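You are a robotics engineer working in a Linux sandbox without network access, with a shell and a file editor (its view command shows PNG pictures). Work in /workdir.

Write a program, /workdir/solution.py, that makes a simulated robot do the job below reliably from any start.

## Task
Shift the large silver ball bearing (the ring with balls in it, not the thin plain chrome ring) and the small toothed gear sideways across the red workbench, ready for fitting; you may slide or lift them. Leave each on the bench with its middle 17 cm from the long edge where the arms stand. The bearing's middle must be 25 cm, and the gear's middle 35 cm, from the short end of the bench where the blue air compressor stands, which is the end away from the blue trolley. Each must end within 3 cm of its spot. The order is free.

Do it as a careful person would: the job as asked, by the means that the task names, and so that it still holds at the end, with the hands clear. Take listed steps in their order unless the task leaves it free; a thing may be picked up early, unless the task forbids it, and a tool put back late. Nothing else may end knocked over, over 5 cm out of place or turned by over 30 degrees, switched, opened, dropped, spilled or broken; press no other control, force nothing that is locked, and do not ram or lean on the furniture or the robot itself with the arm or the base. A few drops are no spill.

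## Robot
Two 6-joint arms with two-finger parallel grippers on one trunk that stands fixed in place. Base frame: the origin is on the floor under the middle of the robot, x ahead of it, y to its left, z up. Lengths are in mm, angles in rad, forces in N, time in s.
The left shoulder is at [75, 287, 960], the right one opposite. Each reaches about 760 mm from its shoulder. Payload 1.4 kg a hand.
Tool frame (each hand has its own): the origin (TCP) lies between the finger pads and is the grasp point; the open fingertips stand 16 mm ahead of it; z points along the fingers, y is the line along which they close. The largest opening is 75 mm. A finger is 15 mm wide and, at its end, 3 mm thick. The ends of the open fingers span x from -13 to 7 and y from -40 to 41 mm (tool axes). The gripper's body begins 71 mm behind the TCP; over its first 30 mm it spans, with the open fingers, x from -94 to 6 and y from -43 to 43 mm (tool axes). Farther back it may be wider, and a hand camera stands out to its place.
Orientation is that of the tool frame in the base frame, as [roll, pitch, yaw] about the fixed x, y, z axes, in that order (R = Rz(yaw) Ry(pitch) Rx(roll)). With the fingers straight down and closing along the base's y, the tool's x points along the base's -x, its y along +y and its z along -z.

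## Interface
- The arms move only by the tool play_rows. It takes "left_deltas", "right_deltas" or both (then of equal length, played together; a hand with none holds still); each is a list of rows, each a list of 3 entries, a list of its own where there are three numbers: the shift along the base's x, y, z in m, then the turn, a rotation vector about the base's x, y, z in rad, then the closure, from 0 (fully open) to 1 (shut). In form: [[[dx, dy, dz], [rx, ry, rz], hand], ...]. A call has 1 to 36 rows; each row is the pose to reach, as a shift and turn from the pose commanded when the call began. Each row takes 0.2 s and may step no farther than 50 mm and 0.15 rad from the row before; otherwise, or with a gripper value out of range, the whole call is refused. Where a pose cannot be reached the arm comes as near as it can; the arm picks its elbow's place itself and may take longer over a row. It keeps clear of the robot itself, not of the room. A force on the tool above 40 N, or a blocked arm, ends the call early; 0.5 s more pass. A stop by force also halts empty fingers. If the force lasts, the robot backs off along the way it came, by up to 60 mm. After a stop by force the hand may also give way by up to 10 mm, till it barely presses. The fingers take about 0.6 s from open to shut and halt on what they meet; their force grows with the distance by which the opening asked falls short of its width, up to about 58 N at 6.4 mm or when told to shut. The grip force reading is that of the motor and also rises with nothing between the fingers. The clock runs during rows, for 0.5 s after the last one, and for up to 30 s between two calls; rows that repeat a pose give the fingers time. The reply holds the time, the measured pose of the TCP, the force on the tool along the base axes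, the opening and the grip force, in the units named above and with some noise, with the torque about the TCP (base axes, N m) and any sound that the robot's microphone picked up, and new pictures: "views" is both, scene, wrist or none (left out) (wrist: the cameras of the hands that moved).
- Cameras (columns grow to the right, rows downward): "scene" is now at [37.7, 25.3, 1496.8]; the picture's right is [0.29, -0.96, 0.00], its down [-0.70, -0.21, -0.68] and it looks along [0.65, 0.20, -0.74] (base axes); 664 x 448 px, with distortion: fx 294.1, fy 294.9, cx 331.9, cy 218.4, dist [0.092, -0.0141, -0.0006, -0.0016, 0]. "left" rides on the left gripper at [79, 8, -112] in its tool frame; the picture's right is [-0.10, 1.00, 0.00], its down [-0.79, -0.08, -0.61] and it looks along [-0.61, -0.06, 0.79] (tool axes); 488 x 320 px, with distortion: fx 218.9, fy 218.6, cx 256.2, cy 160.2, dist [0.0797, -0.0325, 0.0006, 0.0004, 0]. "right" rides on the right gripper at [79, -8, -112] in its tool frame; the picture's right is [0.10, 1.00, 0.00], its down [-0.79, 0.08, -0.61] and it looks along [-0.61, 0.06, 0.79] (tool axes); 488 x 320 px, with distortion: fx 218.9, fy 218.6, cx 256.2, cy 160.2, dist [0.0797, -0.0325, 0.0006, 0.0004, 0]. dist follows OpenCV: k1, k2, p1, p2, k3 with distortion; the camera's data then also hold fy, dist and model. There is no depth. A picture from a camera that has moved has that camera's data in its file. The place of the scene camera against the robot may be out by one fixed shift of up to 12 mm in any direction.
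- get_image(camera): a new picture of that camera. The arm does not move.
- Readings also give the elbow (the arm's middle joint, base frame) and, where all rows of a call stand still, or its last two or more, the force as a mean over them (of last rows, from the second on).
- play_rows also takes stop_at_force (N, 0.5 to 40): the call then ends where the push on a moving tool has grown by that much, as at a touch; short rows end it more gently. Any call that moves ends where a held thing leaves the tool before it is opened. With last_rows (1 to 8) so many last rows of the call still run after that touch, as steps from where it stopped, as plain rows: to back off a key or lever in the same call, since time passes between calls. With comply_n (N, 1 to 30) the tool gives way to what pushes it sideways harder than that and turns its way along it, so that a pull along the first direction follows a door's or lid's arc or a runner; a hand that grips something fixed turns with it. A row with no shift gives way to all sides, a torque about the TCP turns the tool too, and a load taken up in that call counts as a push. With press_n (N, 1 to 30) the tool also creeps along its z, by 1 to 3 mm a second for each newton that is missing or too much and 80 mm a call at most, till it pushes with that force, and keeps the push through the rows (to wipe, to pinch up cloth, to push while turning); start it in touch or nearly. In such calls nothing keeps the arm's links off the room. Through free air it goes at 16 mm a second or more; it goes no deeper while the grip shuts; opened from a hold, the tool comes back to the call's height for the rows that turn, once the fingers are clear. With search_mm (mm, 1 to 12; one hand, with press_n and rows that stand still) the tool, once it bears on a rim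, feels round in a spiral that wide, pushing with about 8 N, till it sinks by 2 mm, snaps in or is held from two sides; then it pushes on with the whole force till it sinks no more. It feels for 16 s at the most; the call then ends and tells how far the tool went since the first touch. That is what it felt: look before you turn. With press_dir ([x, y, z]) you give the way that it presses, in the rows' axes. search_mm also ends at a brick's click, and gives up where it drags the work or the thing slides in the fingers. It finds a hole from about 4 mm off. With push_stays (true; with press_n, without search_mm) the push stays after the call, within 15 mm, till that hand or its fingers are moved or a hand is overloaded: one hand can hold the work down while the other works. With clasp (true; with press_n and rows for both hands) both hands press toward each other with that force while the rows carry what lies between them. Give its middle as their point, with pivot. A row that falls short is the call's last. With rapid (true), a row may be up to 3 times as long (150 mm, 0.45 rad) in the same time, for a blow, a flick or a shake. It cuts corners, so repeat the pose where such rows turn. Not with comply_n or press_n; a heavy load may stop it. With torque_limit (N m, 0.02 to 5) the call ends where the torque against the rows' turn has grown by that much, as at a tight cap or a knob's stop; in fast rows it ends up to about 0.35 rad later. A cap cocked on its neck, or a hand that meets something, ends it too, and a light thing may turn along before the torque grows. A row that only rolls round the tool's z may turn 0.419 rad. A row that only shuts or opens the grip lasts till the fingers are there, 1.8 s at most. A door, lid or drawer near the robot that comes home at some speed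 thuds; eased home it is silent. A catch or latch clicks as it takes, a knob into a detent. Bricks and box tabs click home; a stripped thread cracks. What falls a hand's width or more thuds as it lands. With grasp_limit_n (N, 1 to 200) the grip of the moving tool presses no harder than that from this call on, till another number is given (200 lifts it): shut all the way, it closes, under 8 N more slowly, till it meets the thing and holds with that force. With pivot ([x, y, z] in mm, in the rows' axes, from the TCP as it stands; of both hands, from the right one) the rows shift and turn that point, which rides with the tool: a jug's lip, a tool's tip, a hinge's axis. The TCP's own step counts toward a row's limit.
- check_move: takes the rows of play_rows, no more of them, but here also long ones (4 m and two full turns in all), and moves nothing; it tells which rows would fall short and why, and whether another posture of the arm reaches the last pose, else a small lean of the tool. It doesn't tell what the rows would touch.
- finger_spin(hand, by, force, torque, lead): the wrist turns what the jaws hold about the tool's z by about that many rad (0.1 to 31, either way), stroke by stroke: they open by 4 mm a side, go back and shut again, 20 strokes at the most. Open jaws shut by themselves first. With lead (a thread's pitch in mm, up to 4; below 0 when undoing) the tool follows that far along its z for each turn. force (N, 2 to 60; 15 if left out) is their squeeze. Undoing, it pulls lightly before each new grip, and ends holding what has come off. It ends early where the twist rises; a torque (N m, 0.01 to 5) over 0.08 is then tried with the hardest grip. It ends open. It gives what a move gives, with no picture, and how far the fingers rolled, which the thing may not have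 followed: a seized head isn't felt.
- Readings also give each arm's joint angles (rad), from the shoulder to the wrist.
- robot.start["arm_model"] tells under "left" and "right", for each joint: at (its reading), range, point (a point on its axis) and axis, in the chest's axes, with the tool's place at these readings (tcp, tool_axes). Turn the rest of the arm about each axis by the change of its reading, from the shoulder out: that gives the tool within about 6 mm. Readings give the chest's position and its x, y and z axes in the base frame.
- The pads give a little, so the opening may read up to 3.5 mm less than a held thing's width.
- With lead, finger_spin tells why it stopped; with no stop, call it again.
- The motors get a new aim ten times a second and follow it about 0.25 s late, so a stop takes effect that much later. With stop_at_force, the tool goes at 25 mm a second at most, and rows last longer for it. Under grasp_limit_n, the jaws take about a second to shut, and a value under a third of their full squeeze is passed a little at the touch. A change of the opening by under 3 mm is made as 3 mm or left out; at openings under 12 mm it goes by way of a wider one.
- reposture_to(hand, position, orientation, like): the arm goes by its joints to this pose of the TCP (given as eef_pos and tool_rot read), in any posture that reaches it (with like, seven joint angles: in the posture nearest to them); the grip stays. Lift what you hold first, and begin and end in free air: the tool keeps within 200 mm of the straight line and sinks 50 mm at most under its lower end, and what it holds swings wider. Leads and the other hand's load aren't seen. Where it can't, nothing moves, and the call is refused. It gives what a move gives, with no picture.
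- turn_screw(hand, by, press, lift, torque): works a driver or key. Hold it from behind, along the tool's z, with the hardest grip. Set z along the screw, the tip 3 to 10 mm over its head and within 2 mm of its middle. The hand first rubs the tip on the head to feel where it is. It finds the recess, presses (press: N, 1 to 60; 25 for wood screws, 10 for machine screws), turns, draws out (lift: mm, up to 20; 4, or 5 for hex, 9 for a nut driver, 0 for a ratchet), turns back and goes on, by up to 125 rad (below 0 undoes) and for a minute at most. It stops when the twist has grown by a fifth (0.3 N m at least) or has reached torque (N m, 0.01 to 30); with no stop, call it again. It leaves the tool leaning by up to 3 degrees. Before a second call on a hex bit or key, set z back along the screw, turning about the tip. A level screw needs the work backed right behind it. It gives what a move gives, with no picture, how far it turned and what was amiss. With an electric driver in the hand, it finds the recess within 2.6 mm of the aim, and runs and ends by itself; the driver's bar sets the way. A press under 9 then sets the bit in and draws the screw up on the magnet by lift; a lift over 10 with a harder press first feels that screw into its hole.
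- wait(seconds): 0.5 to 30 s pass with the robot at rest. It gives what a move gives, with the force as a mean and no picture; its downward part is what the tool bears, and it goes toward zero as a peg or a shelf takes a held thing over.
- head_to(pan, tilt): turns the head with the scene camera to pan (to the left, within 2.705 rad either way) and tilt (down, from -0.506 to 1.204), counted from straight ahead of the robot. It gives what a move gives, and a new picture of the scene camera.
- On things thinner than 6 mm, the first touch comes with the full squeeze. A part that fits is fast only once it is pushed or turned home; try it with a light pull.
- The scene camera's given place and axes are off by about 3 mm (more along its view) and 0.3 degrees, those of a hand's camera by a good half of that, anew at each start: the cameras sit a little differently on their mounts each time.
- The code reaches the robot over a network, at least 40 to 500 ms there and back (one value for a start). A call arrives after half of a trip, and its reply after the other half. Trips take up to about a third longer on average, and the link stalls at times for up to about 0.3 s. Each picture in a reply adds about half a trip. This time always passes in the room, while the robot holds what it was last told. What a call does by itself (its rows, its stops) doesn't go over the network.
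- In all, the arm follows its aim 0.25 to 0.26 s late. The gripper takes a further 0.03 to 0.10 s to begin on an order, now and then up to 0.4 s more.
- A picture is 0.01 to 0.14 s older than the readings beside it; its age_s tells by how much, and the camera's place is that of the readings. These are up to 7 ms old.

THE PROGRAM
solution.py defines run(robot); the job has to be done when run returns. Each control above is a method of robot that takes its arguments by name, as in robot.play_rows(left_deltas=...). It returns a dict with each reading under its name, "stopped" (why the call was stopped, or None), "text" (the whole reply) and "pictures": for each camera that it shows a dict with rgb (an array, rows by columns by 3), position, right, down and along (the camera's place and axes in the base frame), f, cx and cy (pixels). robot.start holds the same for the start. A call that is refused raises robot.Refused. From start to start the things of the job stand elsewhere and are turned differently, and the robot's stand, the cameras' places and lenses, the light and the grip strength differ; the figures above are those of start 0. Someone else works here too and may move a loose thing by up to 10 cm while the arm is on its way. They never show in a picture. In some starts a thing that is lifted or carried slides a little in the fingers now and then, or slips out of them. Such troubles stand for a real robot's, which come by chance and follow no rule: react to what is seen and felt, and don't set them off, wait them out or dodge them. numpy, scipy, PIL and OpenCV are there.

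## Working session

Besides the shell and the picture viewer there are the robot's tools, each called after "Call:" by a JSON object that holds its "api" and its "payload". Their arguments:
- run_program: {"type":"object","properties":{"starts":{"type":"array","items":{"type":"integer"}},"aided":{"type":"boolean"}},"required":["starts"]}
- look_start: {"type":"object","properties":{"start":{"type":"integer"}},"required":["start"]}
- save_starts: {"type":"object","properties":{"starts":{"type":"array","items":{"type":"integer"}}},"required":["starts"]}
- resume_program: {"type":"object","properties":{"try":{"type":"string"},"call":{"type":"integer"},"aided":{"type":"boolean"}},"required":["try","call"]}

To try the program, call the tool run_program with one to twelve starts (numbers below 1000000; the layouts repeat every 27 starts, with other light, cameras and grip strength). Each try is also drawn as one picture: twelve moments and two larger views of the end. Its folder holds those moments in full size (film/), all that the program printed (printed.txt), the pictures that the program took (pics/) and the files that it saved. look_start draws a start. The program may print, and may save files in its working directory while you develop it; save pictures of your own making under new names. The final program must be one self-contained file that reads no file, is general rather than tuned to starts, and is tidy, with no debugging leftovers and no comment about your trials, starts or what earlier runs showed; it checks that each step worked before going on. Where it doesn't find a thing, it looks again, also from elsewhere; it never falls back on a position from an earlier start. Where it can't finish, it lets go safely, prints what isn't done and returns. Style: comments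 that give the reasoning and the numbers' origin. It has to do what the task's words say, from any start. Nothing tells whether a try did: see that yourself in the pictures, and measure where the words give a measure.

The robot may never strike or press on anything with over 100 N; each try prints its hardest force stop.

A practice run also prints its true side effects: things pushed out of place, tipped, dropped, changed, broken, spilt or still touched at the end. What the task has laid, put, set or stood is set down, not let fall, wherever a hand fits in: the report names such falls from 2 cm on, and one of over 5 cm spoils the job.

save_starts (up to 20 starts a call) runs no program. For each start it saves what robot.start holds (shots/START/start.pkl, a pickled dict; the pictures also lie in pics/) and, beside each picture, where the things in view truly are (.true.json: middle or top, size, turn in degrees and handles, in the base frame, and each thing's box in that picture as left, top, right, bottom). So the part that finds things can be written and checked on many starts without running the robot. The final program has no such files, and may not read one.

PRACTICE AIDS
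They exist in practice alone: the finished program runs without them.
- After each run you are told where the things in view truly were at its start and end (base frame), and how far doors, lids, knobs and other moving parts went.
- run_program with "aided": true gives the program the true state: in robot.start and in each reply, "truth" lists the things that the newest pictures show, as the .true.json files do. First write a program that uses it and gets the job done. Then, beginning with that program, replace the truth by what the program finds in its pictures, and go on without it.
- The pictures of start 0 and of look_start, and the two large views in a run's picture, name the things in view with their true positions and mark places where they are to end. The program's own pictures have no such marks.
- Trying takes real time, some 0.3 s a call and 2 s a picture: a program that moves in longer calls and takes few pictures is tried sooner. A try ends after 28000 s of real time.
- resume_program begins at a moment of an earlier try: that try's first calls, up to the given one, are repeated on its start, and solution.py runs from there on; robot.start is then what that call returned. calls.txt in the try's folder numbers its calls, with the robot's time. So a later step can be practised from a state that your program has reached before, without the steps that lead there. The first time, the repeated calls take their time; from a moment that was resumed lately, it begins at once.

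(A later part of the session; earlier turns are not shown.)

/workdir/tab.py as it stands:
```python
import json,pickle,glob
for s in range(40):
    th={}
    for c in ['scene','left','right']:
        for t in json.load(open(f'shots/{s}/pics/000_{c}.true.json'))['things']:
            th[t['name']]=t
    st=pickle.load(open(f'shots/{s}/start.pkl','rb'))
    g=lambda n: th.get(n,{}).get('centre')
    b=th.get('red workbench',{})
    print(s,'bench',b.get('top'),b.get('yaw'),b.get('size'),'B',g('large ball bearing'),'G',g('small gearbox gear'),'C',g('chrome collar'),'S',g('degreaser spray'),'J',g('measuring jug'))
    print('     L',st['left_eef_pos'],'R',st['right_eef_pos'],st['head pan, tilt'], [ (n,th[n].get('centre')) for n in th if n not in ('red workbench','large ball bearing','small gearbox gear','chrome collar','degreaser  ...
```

```bash
cd /workdir && cat dev/main.py && cat dev/wrap.py
```

```text
"""Shift the ball bearing and the gear to their spots on the red workbench.

The job is a loop of looking and acting. With both arms swung aside, the head
camera measures the bench's corner and the two parts. One hand then makes one
move: it closes in on a part under its own camera, carries it low over the bench
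and sets it down. The parts lie before the right arm and their spots before the
left one, so a part is mostly set down midway for the other hand. A part that
someone has moved, that slipped or that landed wide is simply found at the next
look and taken from there.

Lengths are in mm, angles in rad, places in the base frame unless noted.
"""
from collections import namedtuple

import cv2
import numpy as np
from scipy.ndimage import (distance_transform_edt, gaussian_filter1d, map_coordinates,
                           maximum_filter)
from scipy.optimize import least_squares
from scipy.spatial.transform import Rotation
from scipy.special import erf

# The task: (from the long edge at the arms, from the compressor's end). The
# bearing comes first, since its spot lies beyond the gear's.
SPOTS = {"bearing": (170.0, 250.0), "gear": (170.0, 350.0)}
ALLOWED = 30.0
GOOD_ENOUGH = ALLOWED / 2  # the other half is left for the head camera's errors
MAX_MOVES = 20             # four do the job; the rest is for mishaps

# The furniture and the parts, as measured. The bench's height only scales the
# head camera's view: each hand sees and feels the height for itself.
BENCH_Z = 850.0
PART_HEIGHT = 14.0
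# Bright bands of each top face: (inner radius, outer radius, brightness). The
# bearing shows two races with the balls between, the gear a hub and its teeth.
# The plain chrome collar is listed only so that it isn't taken for either.
FACES = {
    "bearing": ((10.0, 14.0, 1.0), (14.0, 19.7, 0.1), (19.7, 23.5, 1.0)),
    "gear": ((10.1, 16.3, 1.0), (16.3, 21.0, 0.3)),
    "collar": ((25.0, 31.0, 1.0),),
}
RADIUS = {kind: bands[-1][1] for kind, bands in FACES.items()}
MIN_MATCH = 0.7  # correlation with such a pattern; the real faces give 0.8 and more

# The hand leans, its fingers pointing away from the shoulder. At 20 degrees the
# wedge-shaped fingertips stand upright and the gripper's body keeps back from the
# bottles behind the spots. More lean gives more reach; at 40 degrees the camera
# under the hand is still some 30 mm above the bench.
LEANS = np.radians([20.0, 25.0, 30.0, 35.0, 40.0])
FINGERTIP = np.array([7.0, 0.0, 16.0])  # tool frame: the lowest corner of a leaning finger
GRIP_POINT = np.array([0.0, 0.0, 7.0])  # tool frame: where the pads meet a part lying flat
GRIP_FORCE = 30.0                       # N: steel parts of some 100 g, on small pads
LAST_LOOK = 24.0                        # fingertips over the bench: they still clear a part
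CARRY_HEIGHT = 14.0                     # clear of the bench, yet a slip is no real fall
# In free air, joint friction leaves the tool up to 8 mm above a falling command.
# A greater lag means that it rests on the bench, with about 5 N.
TOUCH_LAG = 10.0

UP = np.array([0.0, 0.0, 1.0])
Ring = namedtuple("Ring", "kind match top normal")
Plan = namedtuple("Plan", "cost arm lean twist path")


class Mishap(Exception):
    """A step didn't work out: let go, look again and plan anew."""


# ---------------------------------------------------------------- pictures

def project(pic, points):
    """Pixel columns and rows of points; those far outside the view get -9."""
    offset = points - pic["position"]
    depth = np.maximum(offset @ pic["along"], 1e-3)
    x, y = offset @ pic["right"] / depth, offset @ pic["down"] / depth
    r2 = x * x + y * y
    k1, k2, p1, p2, k3 = pic["dist"]
    gain = 1 + r2 * (k1 + r2 * (k2 + r2 * k3))
    u = pic["f"] * (x * gain + 2 * p1 * x * y + p2 * (r2 + 2 * x * x)) + pic["cx"]
    v = pic["fy"] * (y * gain + p1 * (r2 + 2 * y * y) + 2 * p2 * x * y) + pic["cy"]
    outside = r2 > 3  # past the picture's corners, where the lens model folds back
    return np.where(outside, -9, u), np.where(outside, -9, v)


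def mesh(first, second):
    return np.dstack(np.meshgrid(first, second, indexing="ij"))


def top_view(pic, xy, z):
    """The picture as seen from straight above on a grid at height z; black where unseen."""
    u, v = project(pic, np.dstack([xy, np.full(xy.shape[:2], z)]))
    return cv2.remap(pic["rgb"].astype(np.float32), u.astype(np.float32),
                     v.astype(np.float32), cv2.INTER_LINEAR)


def yellowness(view):
    """log(green / blue). The bench's red paint and grey stains are alike in it,
    while the brown floor lies about 0.4 higher and the blue compressor 0.5 lower."""
    smooth = cv2.GaussianBlur(view, (0, 0), 1.0) + 2
    return np.log(smooth[..., 1] / smooth[..., 2])


def face_pattern(kind, radii, pic, place):
    """Brightness of a face at these radii, blurred as this camera shows it there."""
    blur = 0.3 + 0.6 * np.linalg.norm(place - pic["position"]) / pic["f"]  # bevel + 0.6 px
    step = lambda edge: 0.5 * erf((radii - edge) / (blur * np.sqrt(2)))
    return sum(level * (step(inner) - step(outer)) for inner, outer, level in FACES[kind])


def fit_ring(pic, kind, guess, close_up):
    """Fit a face's pattern to the picture near the guessed middle of its top.

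    Close up, its apparent size and oval also give its distance (to about 2 mm) and
    its normal (to about 1 degree). From afar both are held as guessed.
    """
    green = pic["rgb"][..., 1].astype(float)  # the sharpest channel; red paint is dark in it
    polar = mesh(np.arange(4, RADIUS[kind] + 5, 0.75), np.arange(48) * np.pi / 24)
    radii, angles = polar.reshape(-1, 2).T
    disc = radii[:, None] * np.column_stack([np.cos(angles), np.sin(angles), 0 * angles])
    unit = lambda a: (a - a.mean()) / (np.linalg.norm(a - a.mean()) + 1e-6)
    pattern = unit(face_pattern(kind, radii, pic, guess))
    eye, hold = pic["position"], 0.002 if close_up else 1.0

    def pose(p):  # shift in mm, distance in percent, lean in steps of about a degree
        top = eye + (guess + [p[0], p[1], 0] - eye) * (1 + p[2] / 100)
        return top, Rotation.from_rotvec([p[3] / 50, p[4] / 50, 0]).as_matrix()

    def misfit(p):
        top, turn = pose(p)
        u, v = project(pic, top + disc @ turn.T)
        return np.append(unit(map_coordinates(green, [v, u], order=1)) - pattern, hold * p[2:])

    def slopes(p):  # steps wide enough to span the picture's grain
        return np.column_stack([(misfit(p + d) - misfit(p - d)) / 0.5 for d in np.eye(5) / 4])

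    fit = least_squares(misfit, np.zeros(5), slopes, max_nfev=30, ftol=1e-4)
    top, turn = pose(fit.x)
    return Ring(kind, 1 - fit.cost, top, turn[:, 2])  # for unit vectors, that is the correlation


def find_part(pic, kind, xy, z, close_up):
    """The best Ring of this kind with its top near height z on the even grid xy, or None."""
    green = np.ascontiguousarray(top_view(pic, xy, z)[..., 1])
    pitch, eye = np.linalg.norm(xy[0, 1] - xy[0, 0]), pic["position"]
    middle = np.append(xy.mean(axis=(0, 1)), z)
    # A hand's camera may look 6 degrees off, which changes sizes on the bench by a quarter.
    sizes = 1.06 ** np.arange(-4, 5) if close_up else np.ones(1)
    scores = []
    for size in sizes:
        half = int(size * (RADIUS[kind] + 5) / pitch)
        span = np.arange(-half, half + 1) * pitch / size
        pattern = face_pattern(kind, np.linalg.norm(mesh(span, span), axis=2), pic, middle)
        scores.append(cv2.matchTemplate(np.pad(green, half, "edge"), pattern.astype(np.float32),
                                        cv2.TM_CCOEFF_NORMED))
    score, size = np.max(scores, axis=0), sizes[np.argmax(scores, axis=0)]
    # Bare metal is far brighter than the bench; this rules out patterns in the stains.
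    width = int(1.5 * RADIUS[kind] / pitch)
    metal = maximum_filter(green, width) > 1.4 * np.median(green)
    peaks = np.argwhere((score == maximum_filter(score, width)) & (score > 0.35) & metal)
    rings = []
    for i, j in sorted(peaks, key=lambda p: -score[p[0], p[1]])[:4]:
        guess = eye + (np.append(xy[i, j], z) - eye) / size[i, j]
        ring = fit_ring(pic, kind, guess, close_up)
        rivals = (fit_ring(pic, other, ring.top, False) for other in FACES if other != kind)
        if ring.match >= MIN_MATCH and all(rival.match < ring.match for rival in rivals):
            rings.append(ring)
    return max(rings, key=lambda ring: ring.match, default=None)


# ---------------------------------------------------------------- the bench

class Bench:
    """The bench's own frame: depth from the near edge, length from the compressor's end."""

    def __init__(self, corner, angle):
        self.corner = np.asarray(corner, float)
        self.axes = np.array([[np.cos(angle), np.sin(angle)], [np.sin(angle), -np.cos(angle)]])

    def to_base(self, local):
        return self.corner + np.asarray(local) @ self.axes

    def to_local(self, xy):
        return (xy - self.corner) @ self.axes.T


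def find_near_edge(pic):
    """The line x = slope * y + offset where the shaded front face meets the top, or None."""
    xs, ys = np.arange(120.0, 640.0, 2), np.arange(-450.0, 330.0, 3)  # before both arms
    view = top_view(pic, mesh(xs, ys), BENCH_Z)
    shade = np.log(view[..., 1] + view[..., 2] + 8)
    rise = gaussian_filter1d(gaussian_filter1d(shade, 3, axis=1), 1.5, axis=0, order=1)
    columns = np.arange(len(ys))

    def rise_along(slope, offsets):
        rows = (offsets[:, None] + slope * ys - xs[0]) / 2
        return map_coordinates(rise, [rows, np.broadcast_to(columns, rows.shape)], order=1)

    # The median along each line ignores the legs and things lying near the edge.
    slopes = np.arange(-0.3, 0.301, 0.01)
    strength = np.array([np.median(rise_along(slope, xs), axis=1) for slope in slopes])
    i, j = np.unravel_index(strength.argmax(), strength.shape)
    near = xs[j] + np.arange(-8, 8.1, 0.5)
    edge = near[rise_along(slopes[i], near).argmax(axis=0)] + slopes[i] * ys
    keep = np.ones(len(ys), bool)
    for limit in (5, 3, 3):
        slope, offset = np.polyfit(ys[keep], edge[keep], 1)
        keep = np.abs(edge - slope * ys - offset) < limit
        if keep.mean() < 0.5:
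            return None
    return slope, offset


def find_bench(pic):
    """The Bench, if this picture shows its near edge and the end at the compressor."""
    line = find_near_edge(pic)
    if line is None:
        return None
    slope, offset = line
    ahead = Bench([offset, 0], -np.arctan(slope))  # lengths count from straight ahead for now
    depths, lengths = np.arange(16.0, 420.0, 2), np.arange(200.0, -1000.0, -2)
    view = top_view(pic, ahead.to_base(mesh(depths, lengths)), BENCH_Z)
    front, middle = depths < 200, lengths > -200  # the strip that is free of bottles
    red, green, _ = view[front][:, middle].mean(axis=(0, 1))
    tint = yellowness(view)
    tint -= np.median(tint[front][:, middle])
    # Going left, the top ends where the tint strays by half the floor's step for 40 mm on end.
    stray = np.median(np.abs(tint[front]), axis=0)
    ends = np.flatnonzero(np.convolve(stray > 0.15, np.ones(20), "valid") == 20)
    if red < 1.1 * green or not len(ends) or ends[0] < 6:
        return None
    around = slice(ends[0] - 6, ends[0] + 7)
    ramp = np.maximum.accumulate(stray[around])
    end = np.interp((ramp[0] + ramp[-1]) / 2, ramp, lengths[around])
    # It is the end that the task means if blue (500 cells are 20 cm^2) shows beyond it.
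    blue = (tint < -0.25) & (view[..., 2] > 1.3 * view[..., 0])
    if blue[:, lengths < end].sum() < 500:
        return None
    return Bench(ahead.to_base([0, end]), -np.arctan(slope))


class Survey:
    """What one head picture tells of the bench within reach: the parts and the clutter."""

    PITCH = 1.5
    DEPTHS = np.arange(-45.0, 430.0, PITCH)
    LENGTHS = np.arange(0.0, 1150.0, PITCH)

    def __init__(self, pic, bench):
        self.bench = bench
        self.grid = bench.to_base(mesh(self.DEPTHS, self.LENGTHS))
        rings = [find_part(pic, kind, self.grid, BENCH_Z + PART_HEIGHT, close_up=False)
                 for kind in SPOTS]
        self.parts = {ring.kind: ring.top[:2] for ring in rings if ring}
        # Clutter is whatever is twice as bright as the top or of another tint, specks aside.
        view = top_view(pic, self.grid, BENCH_Z + PART_HEIGHT / 2)
        top = mesh(self.DEPTHS, self.LENGTHS).min(axis=2) > 15
        tint, green = yellowness(view), view[..., 1]
        odd = (green > 2 * np.median(green[top])) | (np.abs(tint - np.median(tint[top])) > 0.35)
        self.clutter = cv2.morphologyEx((odd & top).astype(np.uint8), cv2.MORPH_OPEN,
                                        np.ones((3, 3), np.uint8)) > 0

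    def spot(self, kind):
        return self.bench.to_base(SPOTS[kind])

    def miss(self, kind):
        return np.linalg.norm(self.parts[kind] - self.spot(kind))

    def room_for(self, kind):
        """A function that gives the distance from points to all things but this part."""
        taken = self.clutter.copy()
        for other, middle in self.parts.items():
            distance = np.linalg.norm(self.grid - middle, axis=2)
            if other == kind:
                taken[distance < RADIUS[other] + 12] = False  # with its flank and glare
        for other, middle in self.parts.items():
            if other != kind:
                taken[np.linalg.norm(self.grid - middle, axis=2) < RADIUS[other]] = True
        distances = distance_transform_edt(~taken) * self.PITCH

        def room(xy):
            cell = (self.bench.to_local(xy) - [self.DEPTHS[0], self.LENGTHS[0]]) / self.PITCH
            return map_coordinates(distances, cell.reshape(-1, 2).T, order=1,
                                   mode="nearest").reshape(xy.shape[:-1])
        return room


def look_round(robot):
    """A Survey with both parts in it if any view of the head gives one, else the best one."""
    bench, best = None, None
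    # Straight ahead shows it all; the other views change what is hidden and what glares.
    for pan, tilt in ((0.0, 1.0), (0.35, 0.9), (-0.35, 0.9), (0.0, 0.75), (0.0, 1.15)):
        pic = robot.head_to(pan=pan, tilt=tilt)["pictures"]["scene"]
        bench = find_bench(pic) or bench
        if bench is None:
            continue
        survey = Survey(pic, bench)
        if len(survey.parts) == len(SPOTS):
            return survey
        if best is None or len(survey.parts) > len(best.parts):
            best = survey
    return best


# ---------------------------------------------------------------- the arms

def tool_axes(heading, lean):
    """Orientation with the fingers leaning from straight down toward the heading."""
    out = np.array([np.cos(heading), np.sin(heading), 0.0])
    z = np.sin(lean) * out - np.cos(lean) * UP
    x = -np.cos(lean) * out - np.sin(lean) * UP
    return np.column_stack([x, np.cross(z, x), z])


class Arm:
    """One arm. Rows count from the commanded pose, so that is tracked as `aim`.
< truncated lines 316-390 >
..., **options)

    def set_grip(self, closure):
        self.closure = closure
        self.play([], rest=6, grasp_limit_n=GRIP_FORCE)  # the jaws take about a second

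    def lower_to_bench(self, touch_z):
        """Sink slowly to the height where a touch is expected, and on till it is felt."""
        drop = self.aim[0][2] - touch_z + TOUCH_LAG
        for _ in range(5):
            self.shift(-drop * UP, step=6, rest=2)
            if self.position[2] - self.aim[0][2] >= TOUCH_LAG - 1:
                return
            drop = 4.0
        raise Mishap("the bench wasn't felt where it should be")

    def sight(self, kind, expected):
        """The middle of the part's top as the hand's camera sees it, or None.

        That camera shares the hand's error of pose, so what it sees is the right thing
        to steer the fingers to. The part lies flat, so its normal also mends `skew`.
        """
        reply = self.robot.get_image(camera=self.side)
        pic, turn = dict(reply["pictures"][self.side]), self.axes @ self.skew @ self.axes.T
        pic["position"] = self.position + turn @ (pic["position"] - self.position)
        for name in ("right", "down", "along"):
            pic[name] = turn @ pic[name]
        span = np.arange(-75.0, 76.0)
        ring = find_part(pic, kind, expected[:2] + mesh(span, span), expected[2], close_up=True)
        if ring is None:
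            return None
        level = Rotation.from_rotvec(np.cross(ring.normal, UP)).as_matrix()
        skew = self.axes.T @ level @ self.axes @ self.skew
        if Rotation.from_matrix(skew).magnitude() > np.radians(12):
            return ring.top  # twice what the arm errs by: it is the part that isn't level
        self.skew = skew
        return self.position + level @ (ring.top - self.position)

    def tucked_poses(self, heading):
        """Poses that draw the hand in and swing it round the arm's axis to this heading."""
        now = self.heading_to(self.aim[0])
        facing = np.arctan2(-self.aim[1][0, 1], self.aim[1][1, 1])
        poses = []
        for share in np.linspace(0, 1, int(abs(heading - now) / 0.12) + 2):
            angle = now + share * (heading - now)
            xy = self.base + self.TUCKED * np.array([np.cos(angle), np.sin(angle)])
            poses.append((np.append(xy, self.TUCKED_Z),
                          tool_axes(facing + share * (heading - facing), np.radians(10))))
        return poses

    def withdraw(self):
        """Open, back off along the fingers and swing out of the head camera's view."""
        if self.closure:
            self.set_grip(0.0)
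        if self.aim[0][2] < BENCH_Z + 80:
            self.shift(-95 * self.aim[1][:, 2], step=15, rest=0)
        self.play(self.tucked_poses(np.sign(self.base[1]) * np.radians(55)))
        # Tucked in, the arm trails by 4 mm at most; more means a stop made `aim` wrong.
        if np.linalg.norm(self.position - self.aim[0]) > 5:
            self.aim = self.position, self.axes


# ---------------------------------------------------------------- planning

def best_path(survey, room, start, goal, reachable):
    """(cost, points) of the best low path with at most one bend that the arm can follow."""
    bench = survey.bench
    first, last = sorted(bench.to_local(np.array([start, goal]))[:, 1])
    bends = bench.to_base(mesh(np.arange(60.0, 241.0, 20), np.arange(first - 40, last + 41, 20)))
    bends = np.array([(start + goal) / 2] + [b for b in bends.reshape(-1, 2) if reachable(b)])
    share = np.linspace(0, 1, 25)[:, None]
    points = np.concatenate([start + share * (bends[:, None] - start),
                             bends[:, None] + share * (goal - bends[:, None])], axis=1)
    depth = bench.to_local(points)[..., 0]
    # A held part and its fingers need 32 mm, and 28 more for errors. Keep 80 mm in from
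    # the edge, so that a slip stays on the bench, and no deeper than just past the
    # spots: tall things stand behind them, and a clear jug hardly shows in a picture.
    trouble = (np.maximum(0, 60 - room(points)) ** 2 / 20 + np.maximum(0, 80 - depth) ** 2 / 400
               + np.maximum(0, depth - 190) ** 2 / 800)
    steps = np.linalg.norm(np.diff(points, axis=1), axis=2)
    cost = (steps * (1 + trouble[:, 1:])).sum(axis=1)
    return cost.min(), [start, bends[cost.argmin()], goal]


def finger_room(arm, room, xy, twist):
    """Distance from the open fingers at this place to the nearest other thing."""
    side = tool_axes(arm.heading_to(xy) + twist, 0.0)[:2, 1]
    return room(xy + np.outer([-41, -30, 30, 41], side)).min()


def plan_carry(arm, survey, room, start, goal, leans, failed=()):
    """The best Plan for this arm to take a part from start to goal, or None."""
    options = []
    for twist in np.radians([0, 15, -15, 30, -30, 45, -45, 60, -60]):
        gap = min(finger_room(arm, room, xy, twist) for xy in (start, goal))
        for lean in leans if gap > 8 else ():  # half a finger's width
            # The lean can't change on the way: the part has to come down flat.
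            if arm.reaches(start, lean, twist) and arm.reaches(goal, lean, twist):
                # What has failed here is tried from another side and with another lean.
                repeats = sum((old.twist == twist) + (old.lean == lean) for old in failed if old.arm is arm)
                options.append((20 * max(0, 25 - gap) + 100 * abs(twist) + 400 * lean + 50 * repeats,
                                lean, twist))
    if not options:
        return None
    awkward, lean, twist = min(options)
    cost, path = best_path(survey, room, start, goal, lambda xy: arm.reaches(xy, lean, twist))
    return Plan(awkward + cost, arm, lean, twist, path)


def plan_move(arms, survey, kind, failed):
    """The next move of this part: to its spot, or else to where the other hand can take it."""
    start, goal, room = survey.parts[kind], survey.spot(kind), survey.room_for(kind)
    if room(goal) < RADIUS[kind] + 5:
        return None

    def direct(leans):
        plans = [plan_carry(arm, survey, room, start, goal, leans, failed) for arm in arms]
        return min(filter(None, plans), key=lambda plan: plan.cost, default=None)

    def relayed(onward_leans):
        best = (np.inf, None)
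        # Both arms reach best near the robot's middle plane, not deep into the bench.
        middle = survey.bench.to_local(np.zeros(2))[1]
        places = survey.bench.to_base(mesh([80.0, 120.0, 160.0], middle + np.arange(-80.0, 81.0, 40)))
        for place in places.reshape(-1, 2):
            if room(place) < 60 or np.linalg.norm(place - start) < 30:
                continue
            for giver, taker in (arms, arms[::-1]):
                second = plan_carry(taker, survey, room, place, goal, onward_leans)
                first = second and plan_carry(giver, survey, room, start, place, LEANS, failed)
                if first and first.cost + second.cost < best[0]:
                    best = (first.cost + second.cost, first)
        return best[1]

    # A steep lean spoils the hand camera's view, so a relay is preferred to it. But the
    # gentlest leans that reach the spot at all have to do.
    needed = min((lean for lean in LEANS for arm in arms if arm.reaches(goal, lean, 0.0)), default=0.0)
    gentle = LEANS[LEANS <= max(needed, LEANS[1])]
    return direct(gentle) or relayed(gentle) or direct(LEANS)


# ---------------------------------------------------------------- one move

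def check_held(arm, kind):
    # The pads give by up to 3.5 mm, and may sit between the gear's teeth.
    if not -8 < arm.opening - 2 * RADIUS[kind] < 3:
        raise Mishap(f"the {kind} isn't in the fingers")


def pick_up(plan, kind, leeway):
    """Close in on the part and grip it. Returns the middle of its top as last seen."""
    arm, start = plan.arm, plan.path[0]

    def grip_pose(top, above=0.0):
        """The pose with the pads at this part and the fingertips this far over the bench."""
        axes = arm.axes_at(start, plan.lean, plan.twist)
        true = axes @ arm.skew
        z = top[2] - PART_HEIGHT - (true @ FINGERTIP)[2] + above
        return np.append((top - true @ GRIP_POINT)[:2], z), axes

    def look(expected):
        top = arm.sight(kind, expected)
        if top is None or np.linalg.norm(top[:2] - start) > leeway:
            raise Mishap(f"the {kind} isn't where the head saw it")
        return top

    # From 90 mm back the camera sees all round the part.
    top = np.append(start, BENCH_Z + PART_HEIGHT)
    position, axes = grip_pose(top)
    arm.play(arm.tucked_poses(arm.heading_to(start))[1:] + [(position - 90 * axes[:, 2], axes)])
    top, lag = look(top), np.zeros(2)
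    for _ in range(3):
        arm.play([grip_pose(top, LAST_LOOK)], step=20)
        top = look(top)
        position, axes = grip_pose(top)
        arm.play([(np.append(position[:2] - lag, arm.aim[0][2]), axes)], rest=0)
        arm.lower_to_bench(position[2])
        # Down here the view may be too flat to tell; the jaws' opening will.
        seen = arm.sight(kind, top)
        top = top if seen is None else seen
        gap, side = grip_pose(top)[0] - arm.position, axes[:2, 1]
        # The pads are 15 mm wide and must span the part's middle; sideways the jaws
        # centre it. A hand half a part's height too high has come down on something.
        if abs(gap[:2] @ [side[1], -side[0]]) < 5 and abs(gap[:2] @ side) < 9 and gap[2] > -7:
            arm.set_grip(1.0)
            check_held(arm, kind)
            return top
        lag = (arm.position - arm.aim[0])[:2]
        arm.shift((LAST_LOOK + TOUCH_LAG) * UP, step=10, rest=0)
    raise Mishap(f"the fingers don't get round the {kind}")


def move_part(plan, kind, leeway):
    arm = plan.arm
    top = pick_up(plan, kind, leeway)
    touch_z = arm.position[2]
    # The same part, placed by the head and by the hand, ties the two frames together.
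    head_to_hand = top[:2] - plan.path[0]

    def pose(xy, z):
        axes = arm.axes_at(xy, plan.lean, plan.twist)
        return np.append(xy + head_to_hand - (axes @ arm.skew @ GRIP_POINT)[:2], z), axes

    z = touch_z + CARRY_HEIGHT + 6  # rising, the arm trails its command by about 6 mm
    arm.shift((z - arm.aim[0][2]) * UP, step=8)
    for start, end in zip(plan.path, plan.path[1:]):
        # Stages of 100 mm at most: check the grip and mend the height after each.
        for xy in np.linspace(start, end, int(np.linalg.norm(end - start) / 100) + 2)[1:]:
            check_held(arm, kind)
            z += np.clip(0.6 * (touch_z + CARRY_HEIGHT - arm.position[2]), -4, 4)
            arm.play([pose(xy, z)], step=20)
    check_held(arm, kind)
    arm.lower_to_bench(touch_z)
    check_held(arm, kind)
    arm.set_grip(0.0)


def retire(arm):
    """Get the hand clear. Whatever it may still hold is first lowered onto the bench."""
    for _ in range(3):
        try:
            if arm.closure and 30 < arm.opening < 55 and arm.position[2] < BENCH_Z + 60:
                arm.lower_to_bench(BENCH_Z + 18)
        except Mishap as mishap:
            print(mishap)
        try:
            arm.withdraw()
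            return True
        except Mishap as mishap:
            print(mishap)
    return False


def run(robot):
    arms = [Arm(robot, side) for side in ("left", "right")]
    if not all([retire(arm) for arm in arms]):
        print("Not done: the arms can't be swung aside; neither part was moved.")
        return
    failures = []
    for moves in range(MAX_MOVES + 1):
        survey = look_round(robot)
        if survey is None:
            print("Not done: the bench's corner can't be seen, so the spots are unknown.")
            return
        plan = None
        for kind, xy in survey.parts.items():
            failed = [old for old in failures if np.linalg.norm(old.path[0] - xy) < 10]
            if survey.miss(kind) > GOOD_ENOUGH:
                plan = plan_move(arms, survey, kind, failed)
            if plan:
                break
        if plan is None or moves == MAX_MOVES:
            break
        try:
            # Head and hand agree on a place within 28 mm. Farther off, the part has been
            # moved and the plan is stale, unless the head has seen it stay put meanwhile.
            move_part(plan, kind, leeway=50.0 if failed else 28.0)
        except (Mishap, robot.Refused) as mishap:
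            print(f"Looking again: {mishap}")
            failures.append(plan)
        if not retire(plan.arm):
            print(f"Not done: the {plan.arm.side} arm is stuck, and the parts are unchecked.")
            return
    for kind in SPOTS:
        if kind not in survey.parts:
            print(f"Not done: the {kind} can't be found.")
        else:
            state = "Done" if survey.miss(kind) <= ALLOWED else "Not done"
            print(f"{state}: the {kind} lies {survey.miss(kind):.0f} mm from its spot.")


# ---- dev wrapper
import pickle as _pk, time as _tm
_run = run
_NOTES = []
def _trace(name, fmt):
    f = globals()[name]
    def g(*a, **k):
        r = f(*a, **k)
        _NOTES.append(fmt(r, *a, **k))
        return r
    globals()[name] = g
_r = lambda a, n=0: np.round(np.asarray(a, float), n).tolist()
_trace('look_round', lambda s, *a: 'SURVEY none' if s is None else f'SURVEY corner {_r(s.bench.corner)} ' + ' '.join(f'{k} {_r(v)} miss {s.miss(k):.0f}' for k, v in s.parts.items()))
_trace('plan_move', lambda p, arms, s, k, f: f'PLAN {k} ' + ('none' if p is None else f'{p.arm.side} lean {np.degrees(p.lean):.0f} twist {np.degrees(p.twist):.0f} {_r(p.path)}'))
_last = {}
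_fp = find_part
def find_part(*a, **k):
    _last['r'] = _fp(*a, **k); return _last['r']
_sg = Arm.sight
def _sight(arm, k, e):
    t = _sg(arm, k, e); true = arm.axes @ arm.skew
    _NOTES.append('  sight NONE' if t is None else f"  sight {_last['r'].match:.2f} top {_r(t,1)} skew {_r(np.degrees(Rotation.from_matrix(arm.skew).as_rotvec()),1)} rel {_r(t-arm.position-true@GRIP_POINT,1)} tip {arm.position[2]+(true@FINGERTIP)[2]-t[2]+14:.1f}")
    return t
Arm.sight = _sight
class _Rec:
    def __init__(s, r): s.r, s.start, s.Refused, s.log = r, r.start, r.Refused, []
    def __getattr__(s, n):
        def f(**k):
            o = getattr(s.r, n)(**k)
            s.log.append((n, k, o))
            h = 'left' if 'left_deltas' in k else 'right' if 'right_deltas' in k else None
            if h: _NOTES.append(f"   #{len(s.log)} t{o['t']} {h[0]} n{len(k[h+'_deltas'])} d{_r(np.array(k[h+'_deltas'][-1][0])*1000)} p{o[h+'_eef_pos']} F{o[h+'_wrist_force']} w{o[h+'_grip_width']} g{o[h+'_grip_force']} {o['stopped'] or ''} {[v for q,v in o.items() if 'sound' in q or 'hear' in q] or ''}")
            return o
        return f
def run(robot):
    rec = _Rec(robot); t = _tm.process_time()
    try: _run(rec)
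    finally:
        _pk.dump((robot.start, rec.log), open('rec.pkl', 'wb'))
        open('notes.txt', 'w').write('\n'.join(_NOTES) + f'\ncpu {_tm.process_time()-t:.1f}\n')
```

```bash
cd /workdir && sed -n 312,394p dev/main.py; python tab.py 2>/dev/null | head -40
```

```text
class Arm:
    """One arm. Rows count from the commanded pose, so that is tracked as `aim`.

    The hand truly lies some degrees from its reading. `skew` is that turn in the tool's
    frame, as far as the hand's camera has shown it: true axes = read axes @ skew.
    """

    # From the arm's model: upper arm and forearm stretch to 516 mm, of which 24 are kept
    # for the head camera's and the arm's errors. The wrist's axes cross at WRIST (tool
    # frame), 74 mm on from the forearm's end; the shoulder is 20 mm off the turning axis.
    STRETCH = 492.0
    WRIST = np.array([-44.0, 0.0, -166.0])
    # Between moves the hand stays this near its turning axis and this high, which is
    # about how it starts: short of the bench's clutter and well above the parts.
    TUCKED, TUCKED_Z = 260.0, BENCH_Z + 160

    def __init__(self, robot, side):
        self.robot, self.side = robot, side
        chest = np.array(robot.start["chest position"])
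        self.base = chest[:2] + robot.start["arm_model"][side]["point"][0][:2]
        self.shoulder_z = chest[2]
        self.closure, self.skew = 0.0, np.eye(3)
        self.read(robot.start)
        self.aim = self.position, self.axes

    def read(self, reply):
        self.position = np.array(reply[f"{self.side}_eef_pos"])
        self.axes = Rotation.from_euler("xyz", reply[f"{self.side}_tool_rot"]).as_matrix()
        self.opening = reply[f"{self.side}_grip_width"]

    def heading_to(self, xy):
        return np.arctan2(xy[1] - self.base[1], xy[0] - self.base[0])

    def axes_at(self, xy, lean, twist):
        """Orientation to command at this place, rolled so that both fingertips are level."""
        heading = self.heading_to(xy) + twist
        axes = tool_axes(heading, lean)
        roll = -(axes @ self.skew)[2, 1] * np.array([np.cos(heading), np.sin(heading), 0])
        return Rotation.from_rotvec(roll).as_matrix() @ axes

    def reaches(self, xy, lean, twist):
        """Whether the hand can stand over a part there."""
        axes = tool_axes(self.heading_to(xy) + twist, lean)
        grip = np.append(xy, BENCH_Z + PART_HEIGHT / 2 + LAST_LOOK)
        wrist = grip + axes @ (self.WRIST - GRIP_POINT)
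        radius = np.linalg.norm(wrist[:2] - self.base)
        link = np.array([axes[:2, 2] @ (wrist[:2] - self.base) / radius, axes[2, 2]])
        forearm_end = [radius - 20, wrist[2] - self.shoulder_z] - 74 * link / np.linalg.norm(link)
        return radius > 150 and np.linalg.norm(forearm_end) < self.STRETCH

    def play(self, poses, step=35.0, rest=1, **options):
        """Go through (position, axes) poses at `step` mm a row, then rest for some rows."""
        targets, (start, turned) = [], self.aim
        for position, axes in poses:
            turn = Rotation.from_matrix(axes @ turned.T).as_rotvec()
            count = int(max(np.linalg.norm(position - start) / step, np.linalg.norm(turn) / 0.12)) + 1
            targets += [(start + (position - start) * share,
                         Rotation.from_rotvec(turn * share).as_matrix() @ turned)
                        for share in np.arange(1, count + 1) / count]
            start, turned = position, axes
        targets += [(start, turned)] * rest
        while targets:
            batch, targets = targets[:36], targets[36:]
            rows = [[((position - self.aim[0]) / 1000).tolist(),
                     Rotation.from_matrix(axes @ self.aim[1].T).as_rotvec().tolist(), self.closure]
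                    for position, axes in batch]
            reply = self.robot.play_rows(**{f"{self.side}_deltas": rows}, **options)
            self.read(reply)
            self.aim = batch[-1]
            # Friction and a touch explain a lag of up to 25 mm; more is a blocked arm.
            short = "out of reach" in reply["text"] or np.linalg.norm(self.position - self.aim[0]) > 35
            if reply["stopped"] or short:
                self.aim = self.position, self.axes
                raise Mishap(f"the {self.side} arm stopped: {reply['stopped'] or 'it fell short'}")

    def shift(self, offset, **options):
        self.play([(self.aim[0] + offset, self.aim[1])], **options)

    def set_grip(self, closure):
        self.closure = closure
        self.play([], rest=6, grasp_limit_n=GRIP_FORCE)  # the jaws take about a second

0 bench [655.0, -275.0, 850.0] 90.0 [1540.0, 720.0] B [456.0, -146.0, 857.0] G [536.0, -259.0, 857.0] C [610.0, -30.0, 860.0] S [620.0, 110.0, 985.0] J [630.0, 260.0, 922.0]
     L [257.9, 91.0, 1020.6] R [261.4, -461.8, 1018.3] [0.293, 0.827] [('air valve', [562.0, -551.0, 976.0])]
1 bench [655.0, -325.0, 850.0] 90.0 [1540.0, 720.0] B [473.0, -352.0, 857.0] G [540.0, -180.0, 857.0] C [610.0, -80.0, 860.0] S [620.0, 60.0, 985.0] J [630.0, 210.0, 922.0]
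     L [258.2, 85.5, 1021.0] R [297.5, -148.8, 1020.4] [0.044, 1.169] [('white rag', [690.0, -219.0, 850.0])]
2 bench [655.0, -275.0, 850.0] 90.0 [1540.0, 720.0] B [422.0, -260.0, 857.0] G [463.0, -349.0, 857.0] C [610.0, -30.0, 860.0] S [620.0, 110.0, 985.0] J [630.0, 260.0, 922.0]
     L [261.0, 84.3, 1020.2] R [242.9, -485.7, 1022.4] [0.037, 0.845] [('air valve', [562.0, -551.0, 976.0])]
3 bench [755.0, -375.0, 850.0] 90.0 [1540.0, 720.0] B [508.0, -389.0, 857.0] G [576.0, -341.0, 857.0] C None S None J None
     L [264.0, 65.0, 1021.2] R [283.1, -174.7, 1019.9] [-0.002, 0.981] []
4 bench [655.0, -275.0, 850.0] 90.0 [1540.0, 720.0] B [446.0, -252.0, 857.0] G [532.0, -223.0, 857.0] C [610.0, -30.0, 860.0] S [620.0, 110.0, 985.0] J [630.0, 260.0, 922.0]
     L [257.4, 93.0, 1020.2] R [255.5, -468.7, 1019.3] [0.175, 1.089] [('air valve', [562.0, -551.0, 976.0])]
5 bench [655.0, -275.0, 850.0] 90.0 [1540.0, 720.0] B [453.0, -216.0, 857.0] G [479.0, -348.0, 857.0] C [610.0, -30.0, 860.0] S [620.0, 110.0, 985.0] J [630.0, 260.0, 922.0]
     L [263.9, 71.9, 1020.4] R [247.7, -479.8, 1017.8] [0.199, 1.084] [('air valve', [562.0, -551.0, 976.0])]
6 bench None None None B [378.0, -254.0, 857.0] G [452.0, -341.0, 857.0] C [660.0, -130.0, 860.0] S [670.0, 10.0, 985.0] J [680.0, 160.0, 922.0]
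     L [306.5, 300.8, 1019.4] R [284.6, -172.4, 1020.3] [0.161, 1.04] [('lid', [670.0, 320.0, 1065.0]), ('motor oil bottle', [670.0, 320.0, 961.0])]
7 bench [705.0, -325.0, 850.0] 90.0 [1540.0, 720.0] B [498.0, -341.0, 857.0] G [420.0, -328.0, 857.0] C None S [670.0, 60.0, 985.0] J [680.0, 210.0, 922.0]
     L [263.1, 75.6, 1020.6] R [230.3, -501.5, 1019.5] [0.038, 1.033] [('air valve', [612.0, -601.0, 976.0])]
8 bench [655.0, -375.0, 850.0] 90.0 [1540.0, 720.0] B [486.0, -265.0, 857.0] G [498.0, -359.0, 857.0] C None S [620.0, 10.0, 985.0] J [630.0, 160.0, 922.0]
     L [305.7, 299.7, 1019.6] R [222.7, -502.1, 1018.5] [0.103, 0.843] [('lid', [620.0, 320.0, 1065.0]), ('motor oil bottle', [620.0, 320.0, 961.0])]
9 bench [655.0, -275.0, 850.0] 90.0 [1540.0, 720.0] B [507.0, -145.0, 857.0] G [485.0, -275.0, 857.0] C [610.0, -30.0, 860.0] S [620.0, 110.0, 985.0] J [630.0, 260.0, 922.0]
     L [254.6, 95.9, 1020.3] R [259.4, -462.8, 1018.1] [0.25, 0.941] [('air valve', [562.0, -551.0, 976.0])]
10 bench [655.0, -275.0, 850.0] 90.0 [1540.0, 720.0] B [447.0, -126.0, 857.0] G [447.0, -262.0, 857.0] C [610.0, -30.0, 860.0] S [620.0, 110.0, 985.0] J [630.0, 260.0, 922.0]
     L [253.2, 104.6, 1020.2] R [262.8, -460.4, 1018.4] [0.168, 0.941] [('air valve', [562.0, -551.0, 976.0])]
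11 bench [755.0, -375.0, 850.0] 90.0 [1540.0, 720.0] B [478.0, -350.0, 857.0] G [622.0, -380.0, 857.0] C None S None J None
     L [305.7, 300.7, 1020.1] R [220.6, -510.6, 1019.6] [-0.164, 0.92] [('lid', [720.0, 320.0, 1065.0]), ('motor oil bottle', [720.0, 320.0, 961.0])]
12 bench [705.0, -375.0, 850.0] 90.0 [1540.0, 720.0] B [432.0, -346.0, 857.0] G [555.0, -357.0, 857.0] C None S None J [680.0, 160.0, 922.0]
     L [306.4, 297.8, 1020.8] R [218.2, -510.7, 1021.3] [0.145, 0.824] [('lid', [670.0, 320.0, 1065.0]), ('motor oil bottle', [670.0, 320.0, 961.0]), ('air valve', [612.0, -651.0, 976.0])]
13 bench [655.0, -325.0, 850.0] 90.0 [1540.0, 720.0] B [350.0, -176.0, 857.0] G [448.0, -204.0, 857.0] C [610.0, -80.0, 860.0] S [620.0, 60.0, 985.0] J [630.0, 210.0, 922.0]
     L [249.5, 108.5, 1020.2] R [298.5, -155.6, 1023.2] [0.0, 0.817] [('white rag', [690.0, -219.0, 850.0])]
14 bench [705.0, -325.0, 850.0] 90.0 [1540.0, 720.0] B [426.0, -232.0, 857.0] G [503.0, -347.0, 857.0] C [660.0, -80.0, 860.0] S [670.0, 60.0, 985.0] J None
     L [267.6, 56.6, 1020.4] R [238.3, -489.1, 1018.7] [0.188, 0.88] [('air valve', [612.0, -601.0, 976.0])]
15 bench [655.0, -375.0, 850.0] 90.0 [1540.0, 720.0] B [420.0, -399.0, 857.0] G [456.0, -247.0, 857.0] C None S [620.0, 10.0, 985.0] J [630.0, 160.0, 922.0]
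     L [306.0, 300.9, 1020.1] R [216.8, -509.3, 1019.1] [0.122, 0.846] [('lid', [620.0, 320.0, 1065.0]), ('motor oil bottle', [620.0, 320.0, 961.0]), ('air valve', [562.0, -651.0, 976.0])]
16 bench [655.0, -275.0, 850.0] 90.0 [1540.0, 720.0] B [313.0, -193.0, 857.0] G [473.0, -246.0, 857.0] C [610.0, -30.0, 860.0] S [620.0, 110.0, 985.0] J [630.0, 260.0, 922.0]
     L [255.2, 98.6, 1020.1] R [257.4, -465.5, 1018.7] [0.298, 1.028] [('air valve', [562.0, -551.0, 976.0])]
17 bench [705.0, -325.0, 850.0] 90.0 [1540.0, 720.0] B [526.0, -198.0, 857.0] G [454.0, -284.0, 857.0] C None S [670.0, 60.0, 985.0] J [680.0, 210.0, 922.0]
     L [252.3, 101.5, 1020.7] R [247.1, -480.2, 1019.1] [0.058, 0.969] [('air valve', [612.0, -601.0, 976.0])]
18 bench [655.0, -275.0, 850.0] 90.0 [1540.0, 720.0] B [472.0, -149.0, 857.0] G [395.0, -150.0, 857.0] C [610.0, -30.0, 860.0] S [620.0, 110.0, 985.0] J [630.0, 260.0, 922.0]
     L [296.7, 154.6, 1020.5] R [271.6, -451.1, 1018.0] [0.25, 0.859] [('air valve', [562.0, -551.0, 976.0]), ('lid', [620.0, 420.0, 1065.0]), ('motor oil bottle', [620.0, 420.0, 961.0])]
19 bench [705.0, -325.0, 850.0] 90.0 [1540.0, 720.0] B [364.0, -190.0, 857.0] G [468.0, -290.0, 857.0] C None S [670.0, 60.0, 985.0] J [680.0, 210.0, 922.0]
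     L [259.3, 81.9, 1021.1] R [247.0, -482.9, 1018.8] [0.084, 0.979] [('air valve', [612.0, -601.0, 976.0])]
```

Call:
{"api": "run_program", "payload": {"starts": [0,16,3]}}

```text
start 0: the program ran to its end; ended at 187 s after 91 calls; force stops 0; side effects: none; picture: runs/007_start0/film.png
truly, at the start (base frame, mm): large ball bearing middle [456.0, -146.0, 857.0], turned 167.0 degrees; red workbench top [655.0, -275.0, 850.0], turned 90.0 degrees; small gearbox gear middle [536.0, -259.0, 857.0], turned -155.0 degrees; air valve middle [562.0, -551.0, 976.0], turned to 0.0 degrees (shut 0.0, open 90.0); degreaser spray trigger middle [620.0, 74.0, 1075.0], turned to -0.0 degrees (shut 0.0, open 20.0); degreaser spray middle [620.0, 110.0, 985.0], turned 90.0 degrees; chrome collar middle [610.0, -30.0, 860.0], turned 90.0 degrees; measuring jug middle [630.0, 260.0, 922.0], turned -70.0 degrees
truly, at the end (base frame, mm): large ball bearing middle [460.0, 242.0, 857.0], turned -145.0 degrees; red workbench top [655.0, -275.0, 850.0], turned 90.0 degrees; small gearbox gear middle [458.0, 136.0, 857.0], turned -105.0 degrees; air valve middle [562.0, -551.0, 976.0], turned to 0.0 degrees (shut 0.0, open 90.0); motor oil bottle middle [620.0, 420.0, 961.0], turned 90.0 degrees; lid middle [620.0, 420.0, 1065.0], turned 90.0 degrees
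truly, parts that move: air valve turns from 0 (shut) to 90 (open) degrees: 0 at the start, 0 to 0 on the way, 0 at the end; degreaser spray trigger turns from 0 (shut) to 20 (open) degrees: -0 at the start, -0 to -0 on the way, -0 at the end
Done: the bearing lies 5 mm from its spot.
Done: the gear lies 9 mm from its spot.

start 16: the program ran to its end; ended at 160 s after 75 calls; force stops 0; side effects: none; picture: runs/007_start16/film.png
truly, at the start (base frame, mm): large ball bearing middle [313.0, -193.0, 857.0], turned 128.0 degrees; red workbench top [655.0, -275.0, 850.0], turned 90.0 degrees; small gearbox gear middle [473.0, -246.0, 857.0], turned 77.0 degrees; air valve middle [562.0, -551.0, 976.0], turned to 0.0 degrees (shut 0.0, open 90.0); degreaser spray trigger middle [620.0, 73.0, 1075.0], turned to -0.0 degrees (shut 0.0, open 20.0); degreaser spray middle [620.0, 110.0, 985.0], turned 90.0 degrees; chrome collar middle [610.0, -30.0, 860.0], turned 90.0 degrees; measuring jug middle [630.0, 260.0, 922.0], turned -70.0 degrees
truly, at the end (base frame, mm): large ball bearing middle [464.0, 250.0, 857.0], turned -179.0 degrees; red workbench top [655.0, -275.0, 850.0], turned 90.0 degrees; small gearbox gear middle [461.0, 146.0, 857.0], turned 124.0 degrees; air valve middle [562.0, -551.0, 976.0], turned to 0.0 degrees (shut 0.0, open 90.0); lid middle [620.0, 420.0, 1065.0], turned 90.0 degrees; motor oil bottle middle [620.0, 420.0, 961.0], turned 90.0 degrees
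truly, parts that move: air valve turns from 0 (shut) to 90 (open) degrees: 0 at the start, 0 to 0 on the way, 0 at the end; degreaser spray trigger turns from 0 (shut) to 20 (open) degrees: -0 at the start, -0 to -0 on the way, -0 at the end
Done: the bearing lies 4 mm from its spot.
Done: the gear lies 2 mm from its spot.

start 3: the program ran to its end; ended at 154 s after 74 calls; force stops 0; side effects: none; picture: runs/007_start3/film.png
truly, at the start (base frame, mm): large ball bearing middle [508.0, -389.0, 857.0], turned -92.0 degrees; red workbench top [755.0, -375.0, 850.0], turned 90.0 degrees; small gearbox gear middle [576.0, -341.0, 857.0], turned 162.0 degrees
truly, at the end (base frame, mm): large ball bearing middle [551.0, 143.0, 857.0], turned -25.0 degrees; red workbench top [755.0, -375.0, 850.0], turned 90.0 degrees; small gearbox gear middle [560.0, 40.0, 857.0], turned -153.0 degrees
truly, parts that move: air valve turns from 0 (shut) to 90 (open) degrees: 0 at the start, 0 to 0 on the way, 0 at the end; degreaser spray trigger turns from 0 (shut) to 20 (open) degrees: -0 at the start, -0 to -0 on the way, -0 at the end
Done: the bearing lies 11 mm from its spot.
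Done: the gear lies 10 mm from its spot.
```

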